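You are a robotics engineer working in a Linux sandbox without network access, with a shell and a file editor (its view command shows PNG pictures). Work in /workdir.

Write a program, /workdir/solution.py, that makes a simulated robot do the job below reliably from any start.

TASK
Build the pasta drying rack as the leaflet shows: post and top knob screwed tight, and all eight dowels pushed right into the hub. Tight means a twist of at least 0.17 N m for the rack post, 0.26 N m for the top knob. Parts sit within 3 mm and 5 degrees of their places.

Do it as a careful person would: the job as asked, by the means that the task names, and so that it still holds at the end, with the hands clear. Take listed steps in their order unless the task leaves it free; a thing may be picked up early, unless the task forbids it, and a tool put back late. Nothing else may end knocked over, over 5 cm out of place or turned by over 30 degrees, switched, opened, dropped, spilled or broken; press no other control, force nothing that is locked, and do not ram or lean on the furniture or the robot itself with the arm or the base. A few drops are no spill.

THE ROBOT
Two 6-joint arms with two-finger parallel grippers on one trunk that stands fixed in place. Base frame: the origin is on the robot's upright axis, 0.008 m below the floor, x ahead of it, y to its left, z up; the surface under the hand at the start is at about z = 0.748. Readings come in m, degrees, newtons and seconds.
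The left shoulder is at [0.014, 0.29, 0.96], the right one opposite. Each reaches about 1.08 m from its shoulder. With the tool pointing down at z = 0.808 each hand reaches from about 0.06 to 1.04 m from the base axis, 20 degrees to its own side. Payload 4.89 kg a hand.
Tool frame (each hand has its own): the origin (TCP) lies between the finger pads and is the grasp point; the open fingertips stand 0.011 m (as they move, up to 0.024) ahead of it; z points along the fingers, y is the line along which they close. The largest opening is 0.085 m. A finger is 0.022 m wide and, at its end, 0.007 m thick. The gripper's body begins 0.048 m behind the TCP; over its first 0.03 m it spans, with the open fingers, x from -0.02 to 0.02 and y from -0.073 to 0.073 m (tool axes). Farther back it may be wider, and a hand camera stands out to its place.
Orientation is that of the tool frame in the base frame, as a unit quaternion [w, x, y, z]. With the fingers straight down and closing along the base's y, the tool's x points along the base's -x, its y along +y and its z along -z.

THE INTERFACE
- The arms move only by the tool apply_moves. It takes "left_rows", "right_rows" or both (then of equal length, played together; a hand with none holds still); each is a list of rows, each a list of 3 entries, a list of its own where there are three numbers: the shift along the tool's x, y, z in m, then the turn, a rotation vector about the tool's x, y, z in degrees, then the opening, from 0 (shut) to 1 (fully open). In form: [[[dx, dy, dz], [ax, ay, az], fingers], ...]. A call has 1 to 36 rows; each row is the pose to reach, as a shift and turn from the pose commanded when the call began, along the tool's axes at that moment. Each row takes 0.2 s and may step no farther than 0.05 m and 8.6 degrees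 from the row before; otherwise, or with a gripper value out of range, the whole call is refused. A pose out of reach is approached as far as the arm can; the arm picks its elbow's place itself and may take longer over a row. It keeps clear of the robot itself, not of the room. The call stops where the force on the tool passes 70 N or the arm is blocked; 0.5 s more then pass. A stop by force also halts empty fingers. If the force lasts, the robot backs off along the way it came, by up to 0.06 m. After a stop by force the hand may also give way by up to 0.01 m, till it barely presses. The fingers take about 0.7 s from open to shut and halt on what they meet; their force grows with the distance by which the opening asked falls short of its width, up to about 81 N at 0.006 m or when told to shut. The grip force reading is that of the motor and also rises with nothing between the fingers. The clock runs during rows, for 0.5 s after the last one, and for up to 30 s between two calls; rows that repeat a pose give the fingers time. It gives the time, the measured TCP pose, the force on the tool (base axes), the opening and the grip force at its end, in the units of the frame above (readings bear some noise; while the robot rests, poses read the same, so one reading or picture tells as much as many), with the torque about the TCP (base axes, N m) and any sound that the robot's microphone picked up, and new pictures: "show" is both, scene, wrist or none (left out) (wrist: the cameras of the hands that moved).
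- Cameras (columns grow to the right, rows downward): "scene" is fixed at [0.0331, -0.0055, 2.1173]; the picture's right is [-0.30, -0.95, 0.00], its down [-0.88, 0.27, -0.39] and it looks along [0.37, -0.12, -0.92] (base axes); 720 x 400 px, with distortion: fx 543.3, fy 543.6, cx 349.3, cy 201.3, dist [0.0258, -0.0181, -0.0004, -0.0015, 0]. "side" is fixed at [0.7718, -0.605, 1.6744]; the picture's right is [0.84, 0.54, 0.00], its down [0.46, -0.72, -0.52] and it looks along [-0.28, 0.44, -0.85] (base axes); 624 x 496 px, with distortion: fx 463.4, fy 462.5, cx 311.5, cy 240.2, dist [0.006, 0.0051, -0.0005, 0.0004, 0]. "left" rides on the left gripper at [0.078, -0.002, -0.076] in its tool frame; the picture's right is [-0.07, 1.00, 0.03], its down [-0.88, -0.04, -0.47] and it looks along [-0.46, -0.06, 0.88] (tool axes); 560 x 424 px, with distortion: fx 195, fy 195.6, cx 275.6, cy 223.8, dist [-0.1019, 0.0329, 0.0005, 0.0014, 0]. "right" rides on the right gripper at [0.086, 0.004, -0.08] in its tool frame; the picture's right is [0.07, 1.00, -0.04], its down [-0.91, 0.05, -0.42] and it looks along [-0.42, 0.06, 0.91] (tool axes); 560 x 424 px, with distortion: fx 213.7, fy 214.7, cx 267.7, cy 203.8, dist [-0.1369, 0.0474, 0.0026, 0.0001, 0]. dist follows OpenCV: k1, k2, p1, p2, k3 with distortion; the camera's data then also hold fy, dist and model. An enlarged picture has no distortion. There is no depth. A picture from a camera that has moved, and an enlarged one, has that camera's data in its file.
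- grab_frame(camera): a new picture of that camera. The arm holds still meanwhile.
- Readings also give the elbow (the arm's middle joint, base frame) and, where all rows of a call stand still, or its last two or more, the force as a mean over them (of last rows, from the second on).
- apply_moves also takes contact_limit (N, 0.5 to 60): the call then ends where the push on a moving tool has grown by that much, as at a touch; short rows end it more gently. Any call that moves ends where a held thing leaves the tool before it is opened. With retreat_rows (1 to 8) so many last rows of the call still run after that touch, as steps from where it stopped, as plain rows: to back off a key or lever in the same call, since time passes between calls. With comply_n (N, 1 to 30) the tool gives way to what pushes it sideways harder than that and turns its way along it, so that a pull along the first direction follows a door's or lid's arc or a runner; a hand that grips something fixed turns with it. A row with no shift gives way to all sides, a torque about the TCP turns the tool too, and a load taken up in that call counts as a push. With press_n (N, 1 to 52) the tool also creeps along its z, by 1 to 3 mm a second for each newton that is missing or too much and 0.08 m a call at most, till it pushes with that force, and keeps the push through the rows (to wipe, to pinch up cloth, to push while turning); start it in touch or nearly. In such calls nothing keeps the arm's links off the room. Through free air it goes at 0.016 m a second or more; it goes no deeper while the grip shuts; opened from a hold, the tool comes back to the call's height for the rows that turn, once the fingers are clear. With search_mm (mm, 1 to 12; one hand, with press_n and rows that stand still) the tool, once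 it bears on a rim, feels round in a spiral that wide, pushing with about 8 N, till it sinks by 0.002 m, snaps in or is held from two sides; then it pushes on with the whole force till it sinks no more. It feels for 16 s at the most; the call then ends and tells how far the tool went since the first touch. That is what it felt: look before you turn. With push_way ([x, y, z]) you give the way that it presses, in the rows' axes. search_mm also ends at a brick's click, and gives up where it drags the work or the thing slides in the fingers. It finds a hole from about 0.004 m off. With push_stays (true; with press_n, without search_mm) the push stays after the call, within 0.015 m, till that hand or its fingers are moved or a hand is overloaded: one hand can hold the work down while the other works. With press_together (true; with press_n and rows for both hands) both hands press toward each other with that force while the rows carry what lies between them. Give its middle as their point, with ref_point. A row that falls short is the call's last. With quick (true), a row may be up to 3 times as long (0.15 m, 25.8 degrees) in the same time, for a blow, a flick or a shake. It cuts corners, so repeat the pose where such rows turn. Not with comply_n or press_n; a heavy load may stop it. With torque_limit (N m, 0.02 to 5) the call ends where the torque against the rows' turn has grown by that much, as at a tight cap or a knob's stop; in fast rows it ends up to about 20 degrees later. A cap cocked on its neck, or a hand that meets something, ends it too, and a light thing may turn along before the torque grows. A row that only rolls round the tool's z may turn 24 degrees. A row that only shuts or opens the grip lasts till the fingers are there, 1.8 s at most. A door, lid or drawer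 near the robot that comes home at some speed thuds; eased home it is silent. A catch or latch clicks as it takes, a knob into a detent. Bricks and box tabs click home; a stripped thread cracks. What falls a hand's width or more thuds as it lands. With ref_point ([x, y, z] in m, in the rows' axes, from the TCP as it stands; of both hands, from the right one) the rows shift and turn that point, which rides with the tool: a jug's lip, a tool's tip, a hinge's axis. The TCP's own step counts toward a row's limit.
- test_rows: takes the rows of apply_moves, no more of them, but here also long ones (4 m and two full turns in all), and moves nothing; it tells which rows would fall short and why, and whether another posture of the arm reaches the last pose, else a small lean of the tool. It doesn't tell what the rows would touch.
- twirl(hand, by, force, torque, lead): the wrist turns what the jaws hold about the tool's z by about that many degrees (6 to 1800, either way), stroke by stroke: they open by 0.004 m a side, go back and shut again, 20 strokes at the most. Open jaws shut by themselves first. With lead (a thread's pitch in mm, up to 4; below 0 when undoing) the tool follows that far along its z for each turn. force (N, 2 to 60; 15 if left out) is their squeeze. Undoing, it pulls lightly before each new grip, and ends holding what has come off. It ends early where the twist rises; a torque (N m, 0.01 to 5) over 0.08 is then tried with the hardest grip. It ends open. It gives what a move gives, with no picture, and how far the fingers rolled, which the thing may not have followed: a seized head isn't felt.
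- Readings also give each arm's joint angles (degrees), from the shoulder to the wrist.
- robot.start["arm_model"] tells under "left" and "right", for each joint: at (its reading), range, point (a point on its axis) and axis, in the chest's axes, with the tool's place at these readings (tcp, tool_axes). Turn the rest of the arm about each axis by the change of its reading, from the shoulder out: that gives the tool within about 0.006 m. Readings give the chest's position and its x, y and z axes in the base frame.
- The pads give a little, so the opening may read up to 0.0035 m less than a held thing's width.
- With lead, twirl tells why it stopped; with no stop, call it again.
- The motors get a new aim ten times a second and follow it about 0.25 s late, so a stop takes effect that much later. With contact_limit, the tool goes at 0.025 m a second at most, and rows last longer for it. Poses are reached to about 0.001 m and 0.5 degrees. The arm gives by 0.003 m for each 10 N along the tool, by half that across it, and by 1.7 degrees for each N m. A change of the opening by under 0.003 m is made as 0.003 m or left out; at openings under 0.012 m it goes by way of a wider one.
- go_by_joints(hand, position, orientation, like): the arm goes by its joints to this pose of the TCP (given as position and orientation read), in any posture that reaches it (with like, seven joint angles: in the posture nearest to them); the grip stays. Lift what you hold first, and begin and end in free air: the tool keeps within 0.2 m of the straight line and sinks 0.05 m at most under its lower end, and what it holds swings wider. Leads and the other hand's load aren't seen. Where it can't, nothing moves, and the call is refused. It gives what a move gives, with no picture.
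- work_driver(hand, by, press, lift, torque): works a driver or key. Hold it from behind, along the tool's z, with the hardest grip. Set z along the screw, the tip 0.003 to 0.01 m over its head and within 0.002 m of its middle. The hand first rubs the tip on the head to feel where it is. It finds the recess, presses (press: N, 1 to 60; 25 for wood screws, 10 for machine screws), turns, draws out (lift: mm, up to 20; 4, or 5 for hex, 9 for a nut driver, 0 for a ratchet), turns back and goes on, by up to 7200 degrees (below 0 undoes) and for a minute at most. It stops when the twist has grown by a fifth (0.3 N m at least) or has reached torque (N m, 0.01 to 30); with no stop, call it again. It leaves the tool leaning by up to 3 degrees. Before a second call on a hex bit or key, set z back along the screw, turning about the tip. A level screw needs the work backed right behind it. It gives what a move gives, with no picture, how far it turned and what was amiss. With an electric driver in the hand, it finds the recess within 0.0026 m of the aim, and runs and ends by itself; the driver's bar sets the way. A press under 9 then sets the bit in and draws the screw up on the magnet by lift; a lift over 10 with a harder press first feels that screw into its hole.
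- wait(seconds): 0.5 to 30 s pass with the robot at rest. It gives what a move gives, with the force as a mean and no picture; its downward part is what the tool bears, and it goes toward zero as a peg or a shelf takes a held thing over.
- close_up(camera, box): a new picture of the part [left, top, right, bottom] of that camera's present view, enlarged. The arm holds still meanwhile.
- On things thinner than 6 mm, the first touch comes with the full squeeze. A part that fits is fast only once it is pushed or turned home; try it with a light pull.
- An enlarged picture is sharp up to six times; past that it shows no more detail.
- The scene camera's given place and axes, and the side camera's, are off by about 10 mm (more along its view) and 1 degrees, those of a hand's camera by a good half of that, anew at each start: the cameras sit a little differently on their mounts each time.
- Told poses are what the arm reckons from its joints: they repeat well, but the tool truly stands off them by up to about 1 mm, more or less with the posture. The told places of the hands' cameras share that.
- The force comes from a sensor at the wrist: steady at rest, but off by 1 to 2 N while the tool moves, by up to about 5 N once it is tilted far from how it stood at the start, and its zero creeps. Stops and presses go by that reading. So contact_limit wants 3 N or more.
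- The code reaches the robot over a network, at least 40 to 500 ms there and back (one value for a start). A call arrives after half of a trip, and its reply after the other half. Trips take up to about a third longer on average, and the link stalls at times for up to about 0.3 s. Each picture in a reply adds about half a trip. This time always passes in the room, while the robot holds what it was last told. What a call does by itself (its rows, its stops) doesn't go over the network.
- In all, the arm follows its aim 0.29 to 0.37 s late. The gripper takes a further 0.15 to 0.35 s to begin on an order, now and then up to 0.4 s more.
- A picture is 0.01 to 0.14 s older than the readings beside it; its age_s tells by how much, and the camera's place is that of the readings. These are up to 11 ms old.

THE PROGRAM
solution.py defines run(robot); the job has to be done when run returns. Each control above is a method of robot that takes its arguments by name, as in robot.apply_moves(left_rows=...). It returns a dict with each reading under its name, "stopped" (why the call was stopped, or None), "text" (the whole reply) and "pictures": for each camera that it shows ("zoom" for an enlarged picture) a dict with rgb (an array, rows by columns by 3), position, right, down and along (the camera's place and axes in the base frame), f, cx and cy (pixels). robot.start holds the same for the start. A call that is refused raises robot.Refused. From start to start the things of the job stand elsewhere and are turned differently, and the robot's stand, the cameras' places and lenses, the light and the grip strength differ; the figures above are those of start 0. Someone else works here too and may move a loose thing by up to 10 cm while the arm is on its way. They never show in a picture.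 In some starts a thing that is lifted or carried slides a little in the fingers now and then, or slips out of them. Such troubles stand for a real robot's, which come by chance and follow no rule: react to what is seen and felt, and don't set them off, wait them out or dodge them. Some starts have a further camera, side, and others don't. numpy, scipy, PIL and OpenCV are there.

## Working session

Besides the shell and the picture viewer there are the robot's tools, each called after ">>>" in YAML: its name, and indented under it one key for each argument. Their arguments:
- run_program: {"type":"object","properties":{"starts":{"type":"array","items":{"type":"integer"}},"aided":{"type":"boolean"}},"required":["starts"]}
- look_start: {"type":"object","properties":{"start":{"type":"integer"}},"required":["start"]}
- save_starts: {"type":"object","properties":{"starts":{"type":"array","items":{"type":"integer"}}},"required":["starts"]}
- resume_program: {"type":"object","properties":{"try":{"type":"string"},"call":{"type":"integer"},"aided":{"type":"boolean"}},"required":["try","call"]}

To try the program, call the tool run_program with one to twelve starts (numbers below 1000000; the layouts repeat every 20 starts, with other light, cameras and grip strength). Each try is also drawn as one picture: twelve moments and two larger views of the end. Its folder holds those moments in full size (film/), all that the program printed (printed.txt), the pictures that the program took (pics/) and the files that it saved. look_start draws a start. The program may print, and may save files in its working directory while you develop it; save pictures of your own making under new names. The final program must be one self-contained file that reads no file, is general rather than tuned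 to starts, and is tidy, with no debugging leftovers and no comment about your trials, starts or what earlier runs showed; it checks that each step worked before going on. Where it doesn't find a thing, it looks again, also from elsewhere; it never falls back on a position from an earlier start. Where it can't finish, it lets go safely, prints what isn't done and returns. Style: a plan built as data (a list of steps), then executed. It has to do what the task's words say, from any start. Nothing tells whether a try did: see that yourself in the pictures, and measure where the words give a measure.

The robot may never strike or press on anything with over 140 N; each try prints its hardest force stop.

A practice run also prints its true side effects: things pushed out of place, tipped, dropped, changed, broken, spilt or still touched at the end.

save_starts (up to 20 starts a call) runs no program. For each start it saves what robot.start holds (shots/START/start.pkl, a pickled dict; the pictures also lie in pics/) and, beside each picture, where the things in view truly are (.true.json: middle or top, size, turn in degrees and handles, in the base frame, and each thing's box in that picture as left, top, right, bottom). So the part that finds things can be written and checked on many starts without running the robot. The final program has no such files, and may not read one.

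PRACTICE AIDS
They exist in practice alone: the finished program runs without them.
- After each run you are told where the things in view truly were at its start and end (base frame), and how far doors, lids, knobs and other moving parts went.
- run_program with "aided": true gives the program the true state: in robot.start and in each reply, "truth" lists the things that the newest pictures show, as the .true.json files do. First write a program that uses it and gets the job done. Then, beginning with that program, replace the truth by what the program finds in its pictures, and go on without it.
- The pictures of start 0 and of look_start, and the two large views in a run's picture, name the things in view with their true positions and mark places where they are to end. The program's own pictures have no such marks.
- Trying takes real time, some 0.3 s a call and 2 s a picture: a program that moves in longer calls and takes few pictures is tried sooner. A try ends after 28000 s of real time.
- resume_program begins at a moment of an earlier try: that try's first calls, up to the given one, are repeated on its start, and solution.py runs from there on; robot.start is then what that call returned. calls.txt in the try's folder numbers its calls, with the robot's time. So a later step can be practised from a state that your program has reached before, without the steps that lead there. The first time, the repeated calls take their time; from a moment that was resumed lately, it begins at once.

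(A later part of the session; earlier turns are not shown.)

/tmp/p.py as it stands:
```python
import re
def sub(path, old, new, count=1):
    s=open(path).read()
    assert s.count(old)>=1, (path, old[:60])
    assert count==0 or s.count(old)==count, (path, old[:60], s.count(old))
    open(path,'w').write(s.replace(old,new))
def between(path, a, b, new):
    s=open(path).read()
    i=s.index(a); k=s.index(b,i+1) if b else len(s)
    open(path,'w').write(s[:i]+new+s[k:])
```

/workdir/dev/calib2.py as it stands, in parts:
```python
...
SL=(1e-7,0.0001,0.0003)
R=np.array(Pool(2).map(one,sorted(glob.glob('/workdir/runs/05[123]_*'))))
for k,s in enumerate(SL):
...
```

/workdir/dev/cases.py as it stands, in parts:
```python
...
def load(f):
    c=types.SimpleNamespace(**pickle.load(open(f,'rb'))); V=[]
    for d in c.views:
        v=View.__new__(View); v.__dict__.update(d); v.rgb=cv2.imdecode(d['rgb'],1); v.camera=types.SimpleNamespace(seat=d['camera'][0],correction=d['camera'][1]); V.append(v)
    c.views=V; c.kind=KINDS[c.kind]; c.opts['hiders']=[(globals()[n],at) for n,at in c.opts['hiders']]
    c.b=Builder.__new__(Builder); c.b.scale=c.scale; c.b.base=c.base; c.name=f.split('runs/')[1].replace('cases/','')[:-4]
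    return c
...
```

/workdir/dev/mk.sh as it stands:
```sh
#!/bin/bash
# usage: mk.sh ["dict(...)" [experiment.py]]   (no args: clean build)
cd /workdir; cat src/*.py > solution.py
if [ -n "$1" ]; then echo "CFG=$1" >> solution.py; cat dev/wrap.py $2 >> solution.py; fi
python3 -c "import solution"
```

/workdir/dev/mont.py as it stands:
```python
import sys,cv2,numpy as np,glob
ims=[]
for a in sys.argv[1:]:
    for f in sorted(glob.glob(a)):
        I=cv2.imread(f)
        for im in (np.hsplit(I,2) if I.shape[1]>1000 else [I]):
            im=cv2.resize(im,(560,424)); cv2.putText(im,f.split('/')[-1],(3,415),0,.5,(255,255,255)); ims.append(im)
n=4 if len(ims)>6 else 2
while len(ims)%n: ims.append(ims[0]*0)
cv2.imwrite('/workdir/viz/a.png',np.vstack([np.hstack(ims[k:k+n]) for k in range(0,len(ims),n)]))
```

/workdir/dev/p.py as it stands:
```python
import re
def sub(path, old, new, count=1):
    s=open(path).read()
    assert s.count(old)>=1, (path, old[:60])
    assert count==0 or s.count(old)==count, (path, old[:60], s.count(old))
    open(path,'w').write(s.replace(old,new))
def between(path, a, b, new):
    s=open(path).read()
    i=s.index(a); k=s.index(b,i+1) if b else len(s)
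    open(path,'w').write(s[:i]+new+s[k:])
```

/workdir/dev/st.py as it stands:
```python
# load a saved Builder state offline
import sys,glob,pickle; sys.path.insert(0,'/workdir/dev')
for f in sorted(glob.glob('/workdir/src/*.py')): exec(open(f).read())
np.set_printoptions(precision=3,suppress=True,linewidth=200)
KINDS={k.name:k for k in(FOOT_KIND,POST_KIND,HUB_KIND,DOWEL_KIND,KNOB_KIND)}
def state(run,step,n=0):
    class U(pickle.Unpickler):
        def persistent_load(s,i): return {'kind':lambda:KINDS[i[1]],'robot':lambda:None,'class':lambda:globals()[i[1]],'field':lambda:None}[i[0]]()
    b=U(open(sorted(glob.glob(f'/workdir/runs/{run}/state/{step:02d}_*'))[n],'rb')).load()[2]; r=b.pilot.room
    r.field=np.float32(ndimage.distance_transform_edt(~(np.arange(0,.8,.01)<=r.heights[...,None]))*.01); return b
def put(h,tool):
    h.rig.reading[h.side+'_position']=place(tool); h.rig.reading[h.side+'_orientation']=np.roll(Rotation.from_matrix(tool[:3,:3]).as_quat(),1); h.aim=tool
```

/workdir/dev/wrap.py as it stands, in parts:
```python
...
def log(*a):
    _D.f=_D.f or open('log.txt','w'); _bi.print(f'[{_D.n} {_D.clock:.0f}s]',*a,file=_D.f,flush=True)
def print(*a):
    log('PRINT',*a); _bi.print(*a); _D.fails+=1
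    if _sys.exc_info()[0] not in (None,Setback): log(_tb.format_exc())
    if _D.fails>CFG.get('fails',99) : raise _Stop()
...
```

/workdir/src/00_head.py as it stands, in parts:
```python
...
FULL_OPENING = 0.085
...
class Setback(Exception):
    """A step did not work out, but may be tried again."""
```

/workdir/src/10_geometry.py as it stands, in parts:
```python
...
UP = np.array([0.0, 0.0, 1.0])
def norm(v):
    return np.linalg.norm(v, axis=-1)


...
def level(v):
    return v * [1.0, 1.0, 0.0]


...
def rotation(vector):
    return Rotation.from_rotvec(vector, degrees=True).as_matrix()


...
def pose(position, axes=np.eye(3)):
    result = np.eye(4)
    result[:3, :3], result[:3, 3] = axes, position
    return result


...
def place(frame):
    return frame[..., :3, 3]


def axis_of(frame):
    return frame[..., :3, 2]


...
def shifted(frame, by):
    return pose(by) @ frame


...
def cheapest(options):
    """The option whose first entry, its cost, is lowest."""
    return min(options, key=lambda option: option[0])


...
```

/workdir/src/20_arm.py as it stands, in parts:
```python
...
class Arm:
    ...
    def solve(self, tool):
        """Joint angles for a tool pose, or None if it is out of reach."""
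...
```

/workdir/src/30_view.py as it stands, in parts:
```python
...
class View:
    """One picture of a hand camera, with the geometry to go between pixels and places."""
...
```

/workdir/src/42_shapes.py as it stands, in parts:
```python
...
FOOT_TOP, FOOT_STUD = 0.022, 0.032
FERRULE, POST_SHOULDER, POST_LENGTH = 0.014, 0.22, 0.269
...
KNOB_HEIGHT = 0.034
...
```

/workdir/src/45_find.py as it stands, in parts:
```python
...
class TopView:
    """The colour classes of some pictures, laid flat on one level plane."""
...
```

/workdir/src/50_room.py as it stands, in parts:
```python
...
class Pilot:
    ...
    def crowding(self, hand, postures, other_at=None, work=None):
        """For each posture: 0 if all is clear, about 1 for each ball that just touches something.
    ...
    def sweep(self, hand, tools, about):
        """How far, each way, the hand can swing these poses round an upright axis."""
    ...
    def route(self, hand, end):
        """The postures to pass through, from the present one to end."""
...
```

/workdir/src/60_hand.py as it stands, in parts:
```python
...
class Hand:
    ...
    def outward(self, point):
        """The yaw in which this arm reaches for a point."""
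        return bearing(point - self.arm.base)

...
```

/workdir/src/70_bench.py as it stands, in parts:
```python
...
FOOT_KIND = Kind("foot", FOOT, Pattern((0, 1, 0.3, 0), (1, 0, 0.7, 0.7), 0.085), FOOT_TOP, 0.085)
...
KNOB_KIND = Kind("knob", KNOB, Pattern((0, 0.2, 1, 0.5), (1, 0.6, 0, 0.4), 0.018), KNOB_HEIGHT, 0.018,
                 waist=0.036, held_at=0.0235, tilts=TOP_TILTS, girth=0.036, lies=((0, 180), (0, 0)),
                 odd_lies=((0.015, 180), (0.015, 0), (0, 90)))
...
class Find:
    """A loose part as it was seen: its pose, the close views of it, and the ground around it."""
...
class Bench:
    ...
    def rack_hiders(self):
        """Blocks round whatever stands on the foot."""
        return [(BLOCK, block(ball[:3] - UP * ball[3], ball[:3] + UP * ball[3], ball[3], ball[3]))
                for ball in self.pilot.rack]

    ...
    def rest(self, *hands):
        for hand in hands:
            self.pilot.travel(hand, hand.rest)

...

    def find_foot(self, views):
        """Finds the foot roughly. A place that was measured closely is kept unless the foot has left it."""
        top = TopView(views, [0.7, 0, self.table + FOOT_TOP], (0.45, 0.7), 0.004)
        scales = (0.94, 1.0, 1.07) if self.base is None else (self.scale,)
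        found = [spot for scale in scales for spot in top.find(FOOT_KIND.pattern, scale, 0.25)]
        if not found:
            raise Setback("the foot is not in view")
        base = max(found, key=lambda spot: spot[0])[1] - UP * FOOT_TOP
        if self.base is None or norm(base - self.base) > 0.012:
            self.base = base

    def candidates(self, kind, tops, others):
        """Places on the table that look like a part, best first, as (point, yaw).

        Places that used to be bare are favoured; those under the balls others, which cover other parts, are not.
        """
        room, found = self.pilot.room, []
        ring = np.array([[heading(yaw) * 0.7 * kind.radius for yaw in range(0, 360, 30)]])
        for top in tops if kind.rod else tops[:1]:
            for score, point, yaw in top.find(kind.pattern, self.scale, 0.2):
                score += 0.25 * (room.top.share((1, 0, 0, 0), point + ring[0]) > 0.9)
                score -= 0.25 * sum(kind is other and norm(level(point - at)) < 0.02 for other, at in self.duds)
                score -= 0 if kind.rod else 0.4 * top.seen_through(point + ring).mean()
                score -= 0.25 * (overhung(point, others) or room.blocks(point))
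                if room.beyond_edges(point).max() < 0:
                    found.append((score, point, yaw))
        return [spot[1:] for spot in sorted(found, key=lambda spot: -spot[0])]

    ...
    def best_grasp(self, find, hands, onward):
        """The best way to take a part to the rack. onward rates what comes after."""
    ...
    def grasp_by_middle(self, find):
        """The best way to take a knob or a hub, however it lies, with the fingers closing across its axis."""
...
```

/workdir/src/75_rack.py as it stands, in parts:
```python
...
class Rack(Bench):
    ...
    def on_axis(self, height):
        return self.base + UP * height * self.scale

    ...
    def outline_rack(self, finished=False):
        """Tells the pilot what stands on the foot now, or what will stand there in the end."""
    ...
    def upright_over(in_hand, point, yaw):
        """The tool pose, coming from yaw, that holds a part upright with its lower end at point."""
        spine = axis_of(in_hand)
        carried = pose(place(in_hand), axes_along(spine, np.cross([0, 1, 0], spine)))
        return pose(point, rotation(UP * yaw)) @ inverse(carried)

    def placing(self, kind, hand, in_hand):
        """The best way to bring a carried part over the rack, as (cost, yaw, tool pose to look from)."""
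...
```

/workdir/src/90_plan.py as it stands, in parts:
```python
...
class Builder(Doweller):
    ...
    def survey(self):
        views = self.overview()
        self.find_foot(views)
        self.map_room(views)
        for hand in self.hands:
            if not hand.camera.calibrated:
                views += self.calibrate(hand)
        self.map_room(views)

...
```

View /workdir/runs/055_start242/film.png

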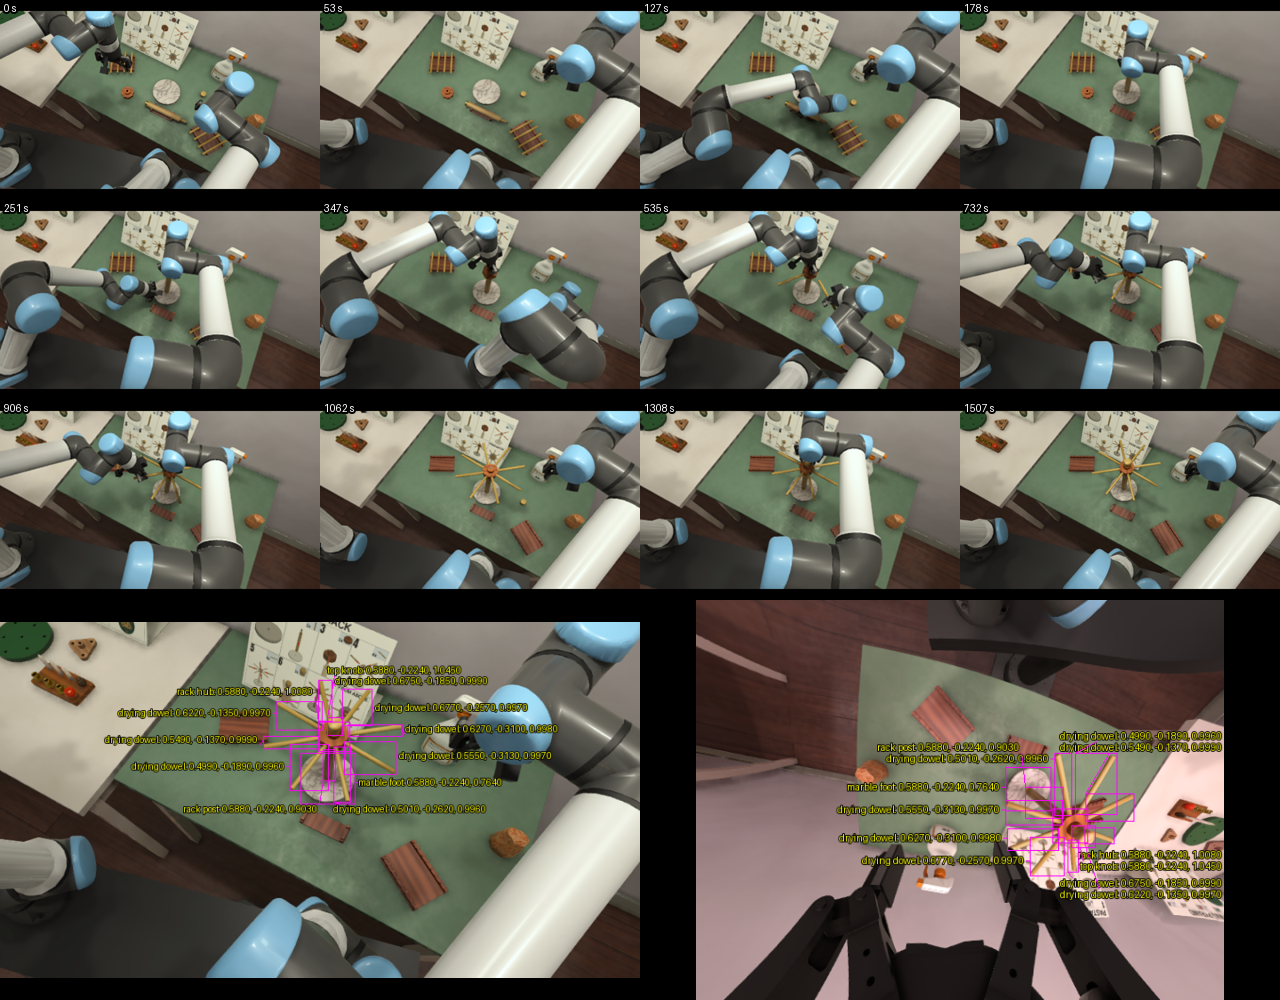

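```bash
cd /workdir && cp solution.py bak/solution_055.py && dev/mk.sh "dict(fails=2,stop=15)"
```

```text
(no output)
```

>>> run_program:
  starts: [242]
  aided: true

```text
start 242: the program ran to its end; ended at 1079 s after 633 calls; force stops 0; side effects: none; picture: runs/056_start242/film.png
truly, at the start (base frame, m): marble foot middle [0.572, -0.246, 0.764], turned 64.0 degrees; rack hub middle [0.507, -0.018, 0.768], turned -88.0 degrees; drying dowel middle [0.683, 0.142, 0.772], turned -76.0 degrees; drying dowel middle [0.696, 0.102, 0.772], turned -76.0 degrees; drying dowel middle [0.709, 0.061, 0.772], turned -76.0 degrees; drying dowel middle [0.713, 0.018, 0.772], turned -76.0 degrees; drying dowel middle [0.407, -0.48, 0.772], turned -138.0 degrees; drying dowel middle [0.378, -0.51, 0.772], turned -138.0 degrees; drying dowel middle [0.342, -0.535, 0.772], turned -138.0 degrees; drying dowel middle [0.313, -0.565, 0.772], turned -138.0 degrees; rack post middle [0.434, -0.275, 0.781], turned -13.0 degrees; top knob middle [0.609, -0.463, 0.765], turned 29.0 degrees; dowel cradle middle [0.36, -0.523, 0.76], turned -138.0 degrees; post cradle middle [0.44, -0.251, 0.763], turned -13.0 degrees; pink salt rock middle [0.504, -0.751, 0.803], turned 52.0 degrees; dowel cradle middle [0.701, 0.081, 0.76], turned -76.0 degrees
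truly, at the end (base frame, m): marble foot middle [0.574, -0.247, 0.764], turned 63.0 degrees; rack hub middle [0.574, -0.247, 1.008], turned 118.0 degrees; drying dowel middle [0.658, -0.203, 1.0], turned 117.0 degrees; drying dowel middle [0.53, -0.163, 1.0], turned -152.0 degrees; drying dowel middle [0.618, -0.331, 0.999], turned 28.0 degrees; drying dowel middle [0.49, -0.29, 0.999], turned -62.0 degrees; drying dowel middle [0.483, -0.218, 0.998], turned 72.0 degrees; drying dowel middle [0.602, -0.156, 0.998], turned -17.0 degrees; drying dowel middle [0.546, -0.337, 0.998], turned 163.0 degrees; drying dowel middle [0.665, -0.275, 0.999], turned -107.0 degrees; rack post middle [0.574, -0.247, 0.903], turned 116.0 degrees; top knob middle [0.574, -0.247, 1.053], turned -79.0 degrees; post cradle middle [0.439, -0.251, 0.763], turned -13.0 degrees; spray bottle middle [0.761, -0.545, 0.883], turned 67.0 degrees
```

```bash
cd /workdir && sed -n '/STEP 14/,$p' runs/056_start242/log.txt | grep -v DOWELS | cut -c1-200; ls runs/056_start242/state | tail -4
```

```text
[605 1030s] == STEP 14 start the top knob on its thread real 1206
[606 1030s] TRUE foot [ 575 -247  764] y63 t0 post [ 575 -247  903] y116 t0  hub [ 574 -247 1008] y118 t0 knob [ 569 -560  765] y26 t0
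[610 1038s] locate knob at [ 569 -560  766] ax [0. 0. 1.] sup 0.91 err [ 0.4 -0.2  1.2] true yaw 26.0 tilt 0 1
[610 1038s] grasp cost 0.23 right z [ 0. -0. -1.]
[616 1049s] fetched right w 0.0353 in_hand [-0.153  0.    32.178] [ 0.008 -0.    -1.   ]
[618 1056s] load knob at [ 631 -295 1078] ax [-0.007 -0.008  1.   ] sup 0.80 err [ 0.5 -0.2  0.5] true yaw 91.0 tilt 0 in_hand [-0.669  0.012 32.54 ] [ 0.014 -0.005 -1.   ]
[619 1056s] rack right hub at [ 575 -247 1009] ax [-0.    -0.003  1.   ] sup 0.90 err [1.1 0.2 0.8] true yaw 118.0 tilt 0 yaw -152.6
[624 1064s]   note ["stopped in row 6 (right hand): the force on the tool changed by as much as was asked; the commanded pose now lies on the row's line, as far along as t"]
[630 1076s] holds_fast True
[632 1079s] == STEP 15 screw the top knob tight real 1250
[633 1079s] TRUE foot [ 574 -247  764] y63 t0 post [ 574 -247  903] y116 t0  hub [ 574 -247 1008] y118 t0 knob [ 574 -247 1053] y-79 t0
[633 1079s] END real 1251
12_550.pkl
13_603.pkl
14_606.pkl
15_633.pkl
```

```bash
cd /workdir && sed -n '618,655p' runs/055_start242/calls.txt | awk '{printf "%s:%s:%s ", $1,$2,substr($4,1,5)}'; echo; sed -n '688,703p' runs/055_start242/calls.txt | awk '{printf "%s:%s:%s ", $1,$2,substr($4,1,5)}'; cat > dev/e_where.py <<'E'

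def experiment(b,px):
    r=px.start; log(r['text'][:900])
    for c in ('scene','left'):
        g=px.grab_frame(camera=c); cv2.imwrite(c+'_now.png',g['pictures'][c]['rgb'][...,::-1])
E
dev/mk.sh "dict(fails=0)" dev/e_where.py
```

```text
618:1078.1:close 619:1082.2:apply 620:1082.3:close 621:1084.2:apply 622:1086.7:apply 623:1088.2:apply 624:1090.2:apply 625:1096.3:apply 626:1096.4:close 627:1096.5:close 628:1100.9:apply 629:1106.8:apply 630:1111.9:apply 631:1113.3:apply 632:1114.8:apply 633:1118.2:apply 634:1118.3:grab_ 635:1118.4:grab_ 636:1121.6:apply 637:1121.7:grab_ 638:1124.9:apply 639:1128.0:apply 640:1128.1:grab_ 641:1131.3:apply 642:1134.8:apply 643:1134.8:grab_ 644:1135.0:close 645:1137.7:apply 646:1137.7:close 647:1141.2:apply 648:1149.3:apply 649:1150.3:apply 650:1152.0:apply 651:1158.9:apply 652:1160.3:apply 653:1160.3:grab_ 654:1160.5:grab_ 655:1163.3:apply 
688:1234.7:grab_ 689:1237.9:apply 690:1241.2:apply 691:1241.3:grab_ 692:1241.5:close 693:1244.1:apply 694:1244.2:close 695:1247.1:apply 696:1247.2:close 697:1249.2:apply 698:1251.8:apply 699:1254.2:apply 700:1256.2:apply 701:1261.7:apply 702:1261.8:close 703:1262.2:close 
```

>>> resume_program:
  try: "055_start242"
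  call: 648
  aided: true

```text
start 242: the program ran to its end; ended at 1149 s after 0 calls; force stops 1, the hardest at 106 N; side effects: the hand isn't clear of rack arm2; picture: runs/057_start242/film.png
truly, at the start (base frame, m): marble foot middle [0.572, -0.246, 0.764], turned 64.0 degrees; rack hub middle [0.507, -0.018, 0.768], turned -88.0 degrees; drying dowel middle [0.683, 0.142, 0.772], turned -76.0 degrees; drying dowel middle [0.696, 0.102, 0.772], turned -76.0 degrees; drying dowel middle [0.709, 0.061, 0.772], turned -76.0 degrees; drying dowel middle [0.713, 0.018, 0.772], turned -76.0 degrees; drying dowel middle [0.407, -0.48, 0.772], turned -138.0 degrees; drying dowel middle [0.378, -0.51, 0.772], turned -138.0 degrees; drying dowel middle [0.342, -0.535, 0.772], turned -138.0 degrees; drying dowel middle [0.313, -0.565, 0.772], turned -138.0 degrees; rack post middle [0.434, -0.275, 0.781], turned -13.0 degrees; top knob middle [0.609, -0.463, 0.765], turned 29.0 degrees; dowel cradle middle [0.36, -0.523, 0.76], turned -138.0 degrees; post cradle middle [0.44, -0.251, 0.763], turned -13.0 degrees; pink salt rock middle [0.504, -0.751, 0.803], turned 52.0 degrees; dowel cradle middle [0.701, 0.081, 0.76], turned -76.0 degrees
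truly, at the end (base frame, m): marble foot middle [0.575, -0.223, 0.768], turned 70.0 degrees; rack hub middle [0.585, -0.215, 1.011], turned -84.0 degrees; drying dowel middle [0.49, -0.225, 1.006], turned -84.0 degrees; drying dowel middle [0.575, -0.121, 1.002], turned -174.0 degrees; drying dowel middle [0.595, -0.31, 1.001], turned 6.0 degrees; drying dowel middle [0.679, -0.205, 1.0], turned 97.0 degrees; drying dowel middle [0.658, -0.275, 1.002], turned -130.0 degrees; drying dowel middle [0.524, -0.288, 1.003], turned 140.0 degrees; drying dowel middle [0.511, -0.155, 1.002], turned 51.0 degrees; drying dowel middle [0.644, -0.141, 0.998], turned -38.0 degrees; rack post middle [0.58, -0.218, 0.907], turned 111.0 degrees; top knob middle [0.558, -0.471, 0.765], turned 26.0 degrees; spray bottle middle [0.761, -0.545, 0.883], turned 67.0 degrees; dowel cradle middle [0.361, -0.522, 0.76], turned -138.0 degrees; post cradle middle [0.44, -0.251, 0.763], turned -13.0 degrees; pink salt rock middle [0.504, -0.751, 0.803], turned 52.0 degrees
CRASH
```

```bash
cd /workdir && cut -c1-200 runs/057_start242/log.txt | head -12; sed -n '578,612p' runs/055_start242/calls.txt | awk '{printf "%s:%s:%s ", $1,$2,substr($4,1,5)}'; python3 dev/mont.py runs/057_start242/scene_now.png runs/057_start242/left_now.png
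```

```text
[0 0s] Traceback (most recent call last):
  File "solution.py", line 2387, in run
    if 'experiment' in globals(): experiment(b if CFG.get('state') else B(px),px)
                                                                        ~^^^^
  File "solution.py", line 1829, in __init__
    super().__init__(robot)
    ~~~~~~~~~~~~~~~~^^^^^^^
  File "solution.py", line 1501, in __init__
    super().__init__(robot)
    ~~~~~~~~~~~~~~~~^^^^^^^
  File "solution.py", line 1020, in __init__
    self.rig = Rig(robot)
578:1002.1:apply 579:1006.7:apply 580:1010.4:apply 581:1010.5:grab_ 582:1010.7:close 583:1012.9:apply 584:1013.0:close 585:1014.3:apply 586:1016.1:apply 587:1018.6:apply 588:1018.7:grab_ 589:1018.8:grab_ 590:1022.0:apply 591:1022.1:grab_ 592:1025.3:apply 593:1028.4:apply 594:1028.5:grab_ 595:1031.7:apply 596:1035.1:apply 597:1035.2:grab_ 598:1035.3:close 599:1037.6:apply 600:1037.6:close 601:1040.9:apply 602:1048.9:apply 603:1049.8:apply 604:1051.6:apply 605:1058.8:apply 606:1058.9:grab_ 607:1059.0:grab_ 608:1062.0:apply 609:1062.1:grab_ 610:1065.1:apply 611:1068.0:apply 612:1068.1:grab_ Traceback (most recent call last):
  File "/workdir/dev/mont.py", line 10, in <module>
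    cv2.imwrite('/workdir/viz/a.png',np.vstack([np.hstack(ims[k:k+n]) for k in range(0,len(ims),n)]))
                                     ~~~~~~~~~^^^^^^^^^^^^^^^^^^^^^^^^^^^^^^^^^^^^^^^^^^^^^^^^^^^^^^
    return _nx.concatenate(arrs, 0, dtype=dtype, casting=casting)
           ~~~~~~~~~~~~~~~^^^^^^^^^^^^^^^^^^^^^^^^^^^^^^^^^^^^^^^
ValueError: need at least one array to concatenate
```

View /workdir/viz/a.png

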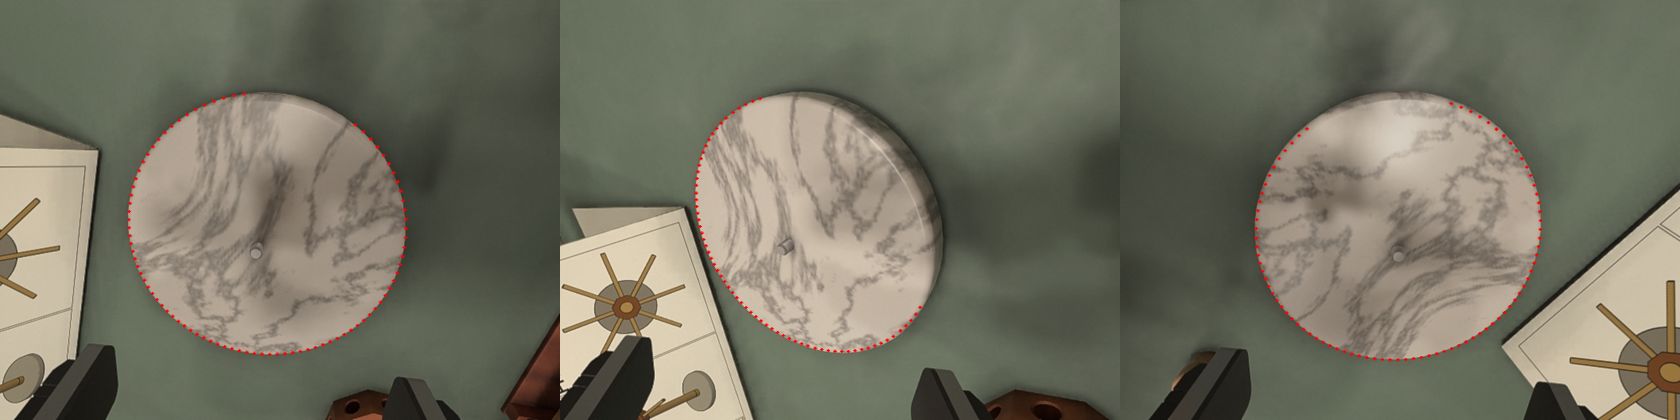

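```bash
cd /workdir && cat > solution.py <<'E'
import cv2
def run(robot):
    r=robot.start
    print({k:r[k] for k in ('left_position','left_orientation','left_joint angles','left_ft_force','stopped')})
    for c in ('scene','left'):
        g=robot.grab_frame(camera=c); cv2.imwrite(c+'_now.png',g['pictures'][c]['rgb'][...,::-1])
    raise SystemExit('probe only')
E
```

```text
(no output)
```

>>> resume_program:
  try: "055_start242"
  call: 648
  aided: true

```text
start 242: the program crashed; ended at 1150 s after 2 calls; force stops 1, the hardest at 106 N; side effects: the hand isn't clear of rack arm2; picture: runs/058_start242/film.png
truly, at the start (base frame, m): marble foot middle [0.572, -0.246, 0.764], turned 64.0 degrees; rack hub middle [0.507, -0.018, 0.768], turned -88.0 degrees; drying dowel middle [0.683, 0.142, 0.772], turned -76.0 degrees; drying dowel middle [0.696, 0.102, 0.772], turned -76.0 degrees; drying dowel middle [0.709, 0.061, 0.772], turned -76.0 degrees; drying dowel middle [0.713, 0.018, 0.772], turned -76.0 degrees; drying dowel middle [0.407, -0.48, 0.772], turned -138.0 degrees; drying dowel middle [0.378, -0.51, 0.772], turned -138.0 degrees; drying dowel middle [0.342, -0.535, 0.772], turned -138.0 degrees; drying dowel middle [0.313, -0.565, 0.772], turned -138.0 degrees; rack post middle [0.434, -0.275, 0.781], turned -13.0 degrees; top knob middle [0.609, -0.463, 0.765], turned 29.0 degrees; dowel cradle middle [0.36, -0.523, 0.76], turned -138.0 degrees; post cradle middle [0.44, -0.251, 0.763], turned -13.0 degrees; pink salt rock middle [0.504, -0.751, 0.803], turned 52.0 degrees; dowel cradle middle [0.701, 0.081, 0.76], turned -76.0 degrees
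truly, at the end (base frame, m): marble foot middle [0.577, -0.217, 0.764], turned 66.0 degrees; rack hub middle [0.577, -0.218, 1.008], turned -106.0 degrees; drying dowel middle [0.486, -0.192, 1.001], turned -106.0 degrees; drying dowel middle [0.603, -0.127, 1.0], turned 164.0 degrees; drying dowel middle [0.552, -0.31, 0.996], turned -16.0 degrees; drying dowel middle [0.669, -0.243, 0.998], turned 75.0 degrees; drying dowel middle [0.623, -0.301, 0.998], turned -152.0 degrees; drying dowel middle [0.494, -0.263, 0.997], turned 118.0 degrees; drying dowel middle [0.531, -0.135, 0.999], turned 29.0 degrees; drying dowel middle [0.66, -0.171, 0.997], turned -60.0 degrees; rack post middle [0.577, -0.217, 0.903], turned 108.0 degrees; top knob middle [0.558, -0.471, 0.765], turned 26.0 degrees; spray bottle middle [0.761, -0.545, 0.883], turned 67.0 degrees; dowel cradle middle [0.361, -0.522, 0.76], turned -138.0 degrees; pink salt rock middle [0.504, -0.751, 0.803], turned 52.0 degrees; post cradle middle [0.44, -0.251, 0.763], turned -13.0 degrees
{'left_position': [0.5528, -0.4764, 0.9624], 'left_orientation': [0.263, 0.467, 0.836, -0.12], 'left_joint angles': [53.7, 71.9, 0.0, 15.6, 121.1, 90.0, -4.7], 'left_ft_force': [0.0, -1.2, 1.5], 'stopped': 'stopped in row 36 (left hand): the force on the tool passed its limit at 106 N (the readings are from after the stop); the commanded pose is now the measured one'}
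probe only
```

```bash
cd /workdir && dev/mk.sh && python3 dev/mont.py runs/058_start242/scene_now.png runs/058_start242/left_now.png
```

```text
(no output)
```

View /workdir/viz/a.png

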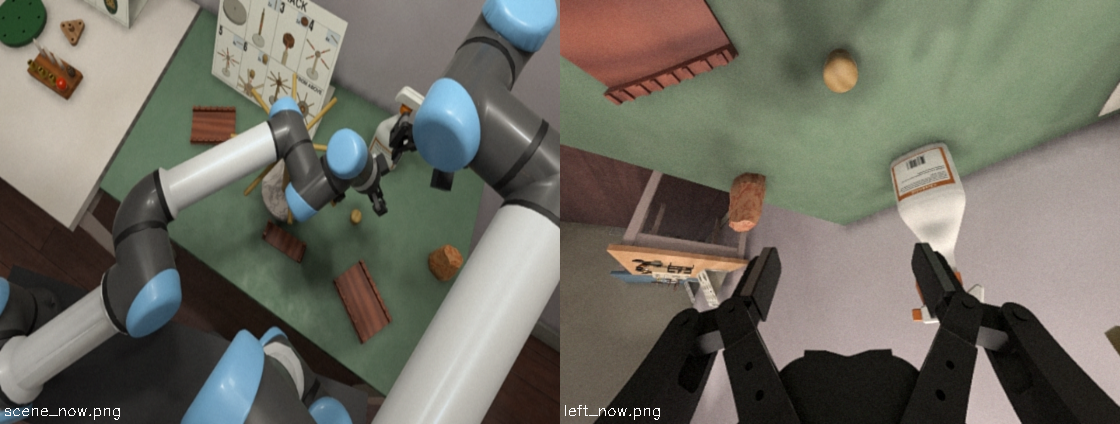

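```bash
cd /workdir/dev && cat > under.py <<'E'
from st import *
b=state('056_start242',14); P=b.pilot
def at_rest():
    for h in b.hands:
        b.rig.reading[h.side+'_position']=place(h.rest); b.rig.reading[h.side+'_orientation']=np.roll(Rotation.from_matrix(h.rest[:3,:3]).as_quat(),1); h.opening=FULL_OPENING
at_rest()
kind=KNOB_KIND
def onward(hand,in_hand):
    cost=b.placing(kind,hand,in_hand)[0]
    if cost<np.inf:
        tool=b.upright_over(in_hand,b.on_axis(FOOT_TOP+POST_LENGTH),hand.outward(b.base)); cost+=60/(10+np.ptp(P.sweep(hand,[tool],b.base)))
    return cost
find=Find(kind,pose([.558,-.471,b.table]))
for hands in ([b.hands[0]],[b.hands[1]],None):
    g=b.best_grasp(find,hands,onward) if hands else b.grasp_by_middle(Find(kind,pose([.558,-.471,b.table+KNOB_HEIGHT*b.scale],rotation([180,0,0]))))
    h=g.hand; end=h.arm.solve(shifted(g.tool,UP*.06)); r=P.route(h,end)
    print(h.side,'cost %.2f'%g.cost,axis_of(g.tool),'route',len(r),[round(P.crowding(h,np.linspace(a,c,30)).max(),1) for a,c in zip(r,r[1:])])
E
python3 under.py; grep -h "  route" ../runs/05[1-3]*/log.txt | awk '{print $7}' | sort -n | awk '{a[NR]=$1} END{print NR, a[int(NR*.5)], a[int(NR*.9)], a[NR-3], a[NR-2],a[NR-1], a[NR]}'; grep "  route" ../runs/05[1-3]*/log.txt | sort -k7 -n | tail -8 | cut -c9-150; sed -n '/STEP 1 /,/STEP 2 /p' ../runs/056_start242/log.txt | cut -c1-150
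```

```text
left cost 53.52 [ 0.505 -0.301 -0.809] route 4 [np.float64(0.0), np.float64(25.6), np.float64(52.8)]
right cost 0.36 [ 0.265  0.216 -0.94 ] route 3 [np.float64(0.0), np.float64(0.0)]
right cost 0.18 [ 0.296  0.171 -0.94 ] route 3 [np.float64(0.0), np.float64(0.0)]
54 5.29 36.34 41.56 42.38 43.81 46.42
053_start168/log.txt:[0 0s]   route right 4 crowding 34.06 ends [34.06  0.  ]
053_start177/log.txt:[2 3s]   route left 4 crowding 36.34 ends [36.34  0.  ]
053_start179/log.txt:[0 0s]   route right 4 crowding 37.59 ends [37.59  0.  ]
052_start144/log.txt:[0 0s]   route left 3 crowding 39.25 ends [39.25  0.  ]
052_start138/log.txt:[0 0s]   route left 3 crowding 41.56 ends [41.561  0.   ]
053_start168/log.txt:[2 2s]   route left 3 crowding 42.38 ends [42.384  0.   ]
052_start149/log.txt:[0 0s]   route right 4 crowding 43.81 ends [43.811  0.   ]
053_start161/log.txt:[2 4s]   route left 3 crowding 46.42 ends [46.417  0.   ]
[35 66s] == STEP 1 put the top knob where the dowels will not overhang it real 60
[38 81s] locate knob at [ 610 -464  766] ax [0.    0.001 1.   ] sup 0.97 err [ 0.7 -0.7  1.2] true yaw 29.0 tilt 0 1
[38 81s] grasp cost 0.06 right z [ 0.  0. -1.]
[44 91s] fetched right w 0.0353 in_hand [-0.196  0.    31.882] [ 0.005 -0.    -1.   ]
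[46 98s]   note ["stopped in row 22 (right hand): the force on the tool changed by as much as was asked; the commanded pose now lies on the row's line
[51 103s] locate knob at [ 569 -560  766] ax [0. 0. 1.] sup 0.93 err [ 0.3 -0.2  1.2] true yaw 26.0 tilt 0 1
[51 103s] == STEP 2 stand the post on the foot's stud real 82
```

```bash
cd /workdir/dev && cat > refoot.py <<'E'
from st import *
import json
b=state('056_start242',14); H={h.side:h for h in b.hands}; ims=[]
for names in ('640_right 641_left 643_left 646_right','658_left 659_right 662_left 665_right','688_right 689_left 691_left 694_right','707_left 708_right 710_left 713_right','737_right 738_left 740_left 743_right'):
    views=[]
    for n in names.split():
        f='/workdir/runs/055_start242/pics/'+n; j=json.load(open(f+'.json')); j['rgb']=cv2.imread(f+'.png')[...,::-1].copy(); views.append(View(j,H[n[4:]].camera,0.085))
    top=TopView(views,[0.7,0,b.table+FOOT_TOP],(0.45,0.7),0.004)
    print([(round(s,2),(p[:2]*1000).round()) for s,p,_ in top.find(FOOT_KIND.pattern,b.scale,0.1)[:3]])
    c=top.classes; ims.append(np.clip(c@np.array([[0,120,0],[255,255,255],[80,200,255],[0,0,200]]),0,255).astype(np.uint8)[::-1,::-1])
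cv2.imwrite('/workdir/viz/a.png',np.hstack(ims[:4]))
E
python3 refoot.py
```

```text
[(0.34, array([894.,  64.])), (0.3, array([ 570., -240.])), (0.23, array([ 786., -560.]))]
[(0.37, array([ 798., -548.])), (0.26, array([ 818., -260.])), (0.24, array([ 574., -248.]))]
[(0.32, array([898.,  64.])), (0.31, array([ 790., -548.])), (0.22, array([ 574., -240.]))]
[(0.33, array([ 790., -556.])), (0.32, array([894.,  64.])), (0.23, array([ 810., -244.]))]
[(0.36, array([ 582., -220.])), (0.33, array([898.,  64.])), (0.26, array([ 794., -552.]))]
```

View /workdir/viz/a.png

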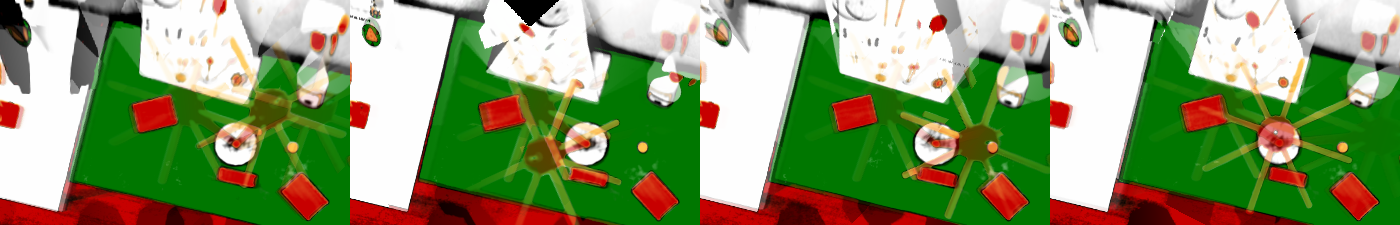

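```bash
cd /workdir && cat > dev/t.py <<'E'
from p import *
f='src/70_bench.py'
between(f,'    def find_foot(self','    def candidates(self','''    def find_foot(self, views):
        """Finds the bare foot roughly. A place that was measured closely is kept unless the foot has left it."""
        top = TopView(views, [0.7, 0, self.table + FOOT_TOP], (0.45, 0.7), 0.004)
        found = [spot for scale in (0.94, 1.0, 1.07) for spot in top.find(FOOT_KIND.pattern, scale, 0.25)]
        if not found:
            raise Setback("the foot is not in view")
        base = max(found, key=lambda spot: spot[0])[1] - UP * FOOT_TOP
        if self.base is None or norm(base - self.base) > 0.012:
            self.base = base

    def track_foot(self, views):
        """Follows the foot if it has been shifted. The rack hides much of it, so only places nearby are believed."""
        last = self.base + UP * FOOT_TOP
        top = TopView(views, last, 0.24, 0.004, self.rack_hiders())
        options = [(norm(point - last) - score, point - last)
                   for score, point, _ in top.find(FOOT_KIND.pattern, self.scale, 0.15) if norm(point - last) < 0.125]
        shift = cheapest([(-0.15, np.zeros(3)), *options])[1]
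        if norm(shift) > 0.012:
            self.base = self.base + shift

''')
sub('src/90_plan.py','''            self.find_foot(views)
            self.outline_rack()''','''            self.track_foot(views)
            self.outline_rack()''')
E
python3 dev/t.py; dev/mk.sh; cat > dev/refoot.py <<'E'
from st import *
import json,os,re
from multiprocessing import Pool
def views_of(d,names,b):
    H={h.side:h for h in b.hands}; V=[]
    for n in names:
        f=d+'/pics/'+n; j=json.load(open(f+'.json')); j['rgb']=cv2.imread(f+'.png')[...,::-1].copy(); V.append(View(j,H[n.split('_')[1]].camera,0.085))
    return V
def test(b,V):
    base=b.base.copy(); out=[]
    top=TopView(V,base+UP*FOOT_TOP,0.24,0.004,b.rack_hiders()); f=top.find(FOOT_KIND.pattern,b.scale,.1)[:2]
    for off in ([0,0,0],[.025,0,0],[-.05,.05,0],[0,-.1,0]):
        b.base=base+off; b.outline_rack(); b.track_foot(V); out.append(round(norm(b.base-base)*1000))
    b.base=base; b.outline_rack(); return [(round(s,2),round(norm(level(p-base))*1000)) for s,p,_ in f],out
def sets(d):
    N=sorted((os.path.basename(f)[:-4] for f in glob.glob(d+'/pics/*.png')),key=lambda n:int(n.split('_')[0])); k=0; S=[]
    while k<len(N)-3:
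        q=N[k:k+4]; s=[n.split('_')[1] for n in q]; num=[int(n.split('_')[0]) for n in q]
        if num[0]>47 and sorted(s[:2])==['left','right'] and s[2:]==['left','right'] and num[3]-num[0]<9: S.append(q); k+=3
        k+=1
    return S
b=state('056_start242',14)
for q in sets('/workdir/runs/055_start242'): print('242',q[0],*test(b,views_of('/workdir/runs/055_start242',q,b)))
for d in sorted(glob.glob('/workdir/runs/05[123]_*')+glob.glob('/workdir/runs/049_start153')):
    run=os.path.basename(d); st=sorted((int(os.path.basename(f)[3:-4]),int(os.path.basename(f)[:2])) for f in glob.glob(d+'/state/*')); again=[(n,s) for (n,s),(_,t) in zip(st[1:],st) if s==t]; S=sets(d)
    if len(S)!=len(again): continue
    for q,(n,s) in zip(S,again):
        b=state(run,s,[os.path.basename(f) for f in sorted(glob.glob(d+f'/state/{s:02d}_*'))].index(f'{s:02d}_{n}.pkl')); print(run,s,*test(b,views_of(d,q,b)))
E
cd dev; python3 refoot.py
```

```text
242 640_right [(0.3, 6)] [0, 8, 71, 11]
242 658_left [(0.26, 14)] [14, 25, 71, 100]
242 688_right [(0.24, 8)] [0, 9, 71, 100]
242 707_left [(0.27, 20)] [20, 36, 71, 100]
242 737_right [(0.25, 29)] [29, 29, 71, 100]
049_start153 3 [(0.47, 4), (0.18, 223)] [0, 4, 3, 9]
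049_start153 3 [(0.44, 4), (0.14, 207)] [0, 5, 14, 13]
049_start153 8 [(0.61, 0), (0.12, 232)] [0, 1, 3, 4]
049_start153 8 [(0.5, 0), (0.13, 224)] [0, 1, 3, 9]
049_start153 15 [(0.34, 6), (0.16, 232)] [0, 8, 71, 8]
049_start153 15 [(0.45, 6)] [0, 6, 14, 9]
049_start153 15 [(0.51, 4)] [0, 3, 71, 0]
049_start153 15 [(0.45, 4)] [0, 11, 71, 6]
049_start153 15 [(0.3, 13), (0.15, 223)] [13, 8, 71, 13]
051_start153 1 [(0.63, 4), (0.18, 223)] [0, 4, 6, 4]
052_start142 4 [(0.64, 4)] [0, 3, 3, 6]
052_start144 4 [(0.68, 6), (0.17, 184)] [0, 5, 6, 4]
052_start144 9 [(0.43, 6)] [0, 5, 14, 9]
052_start149 4 [(0.65, 4), (0.18, 177)] [0, 3, 3, 4]
053_start163 14 [(0.4, 4)] [0, 3, 71, 100]
053_start167 1 [(0.7, 4), (0.21, 202)] [0, 3, 3, 4]
053_start179 1 [(0.76, 4), (0.14, 210)] [0, 3, 3, 4]
053_start179 4 [(0.44, 12), (0.11, 198)] [0, 12, 14, 13]
```

```bash
cd /workdir && dev/mk.sh && wc -l solution.py && awk 'length>120' solution.py | head && grep -n "def track_foot" -A40 src/70_bench.py
```

```text
2254 solution.py
225:    def track_foot(self, views):
226-        """Follows the foot if it has been shifted. The rack hides much of it, so only places nearby are believed."""
227-        last = self.base + UP * FOOT_TOP
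228-        top = TopView(views, last, 0.24, 0.004, self.rack_hiders())
229-        options = [(norm(point - last) - score, point - last)
230-                   for score, point, _ in top.find(FOOT_KIND.pattern, self.scale, 0.15) if norm(point - last) < 0.125]
231-        shift = cheapest([(-0.15, np.zeros(3)), *options])[1]
232-        if norm(shift) > 0.012:
233-            self.base = self.base + shift
234-
235-    def candidates(self, kind, tops, others):
236-        """Places on the table that look like a part, best first, as (point, yaw).
237-
238-        Places that used to be bare are favoured; those under the balls others, which cover other parts, are not.
239-        """
240-        room, found = self.pilot.room, []
241-        ring = np.array([[heading(yaw) * 0.7 * kind.radius for yaw in range(0, 360, 30)]])
242-        for top in tops if kind.rod else tops[:1]:
243-            for score, point, yaw in top.find(kind.pattern, self.scale, 0.2):
244-                score += 0.25 * (room.top.share((1, 0, 0, 0), point + ring[0]) > 0.9)
245-                score -= 0.25 * sum(kind is other and norm(level(point - at)) < 0.02 for other, at in self.duds)
246-                score -= 0 if kind.rod else 0.4 * top.seen_through(point + ring).mean()
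247-                score -= 0.25 * (overhung(point, others) or room.blocks(point))
248-                if room.beyond_edges(point).max() < 0:
249-                    found.append((score, point, yaw))
250-        return [spot[1:] for spot in sorted(found, key=lambda spot: -spot[0])]
251-
252-    def find_parts(self, views):
253-        """Notes where the loose parts seem to be, and returns balls that cover them."""
254-        tops = [TopView(views, [0.68, 0, self.table + height], (0.5, 0.9), 0.002, self.rack_hiders())
255-                for height in (0.024, 0.008)]
256-        taken = np.empty((0, 4))
257-        for kind, count in self.wanted.items():
258-            self.spots[kind], first = [], len(taken)
259-            for point, yaw in self.candidates(kind, tops, taken) if count else []:
260-                if len(self.spots[kind]) < count and not overhung(point, taken[first:]):
261-                    self.spots[kind].append((point, yaw))
262-                    half = heading(yaw) * self.scale * (kind.length - kind.pattern.length / 2) * kind.rod
263-                    taken = np.vstack([taken, balls_along(point - half, point + half, kind.radius + 0.005, 31)])
264-        return taken
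265-
```

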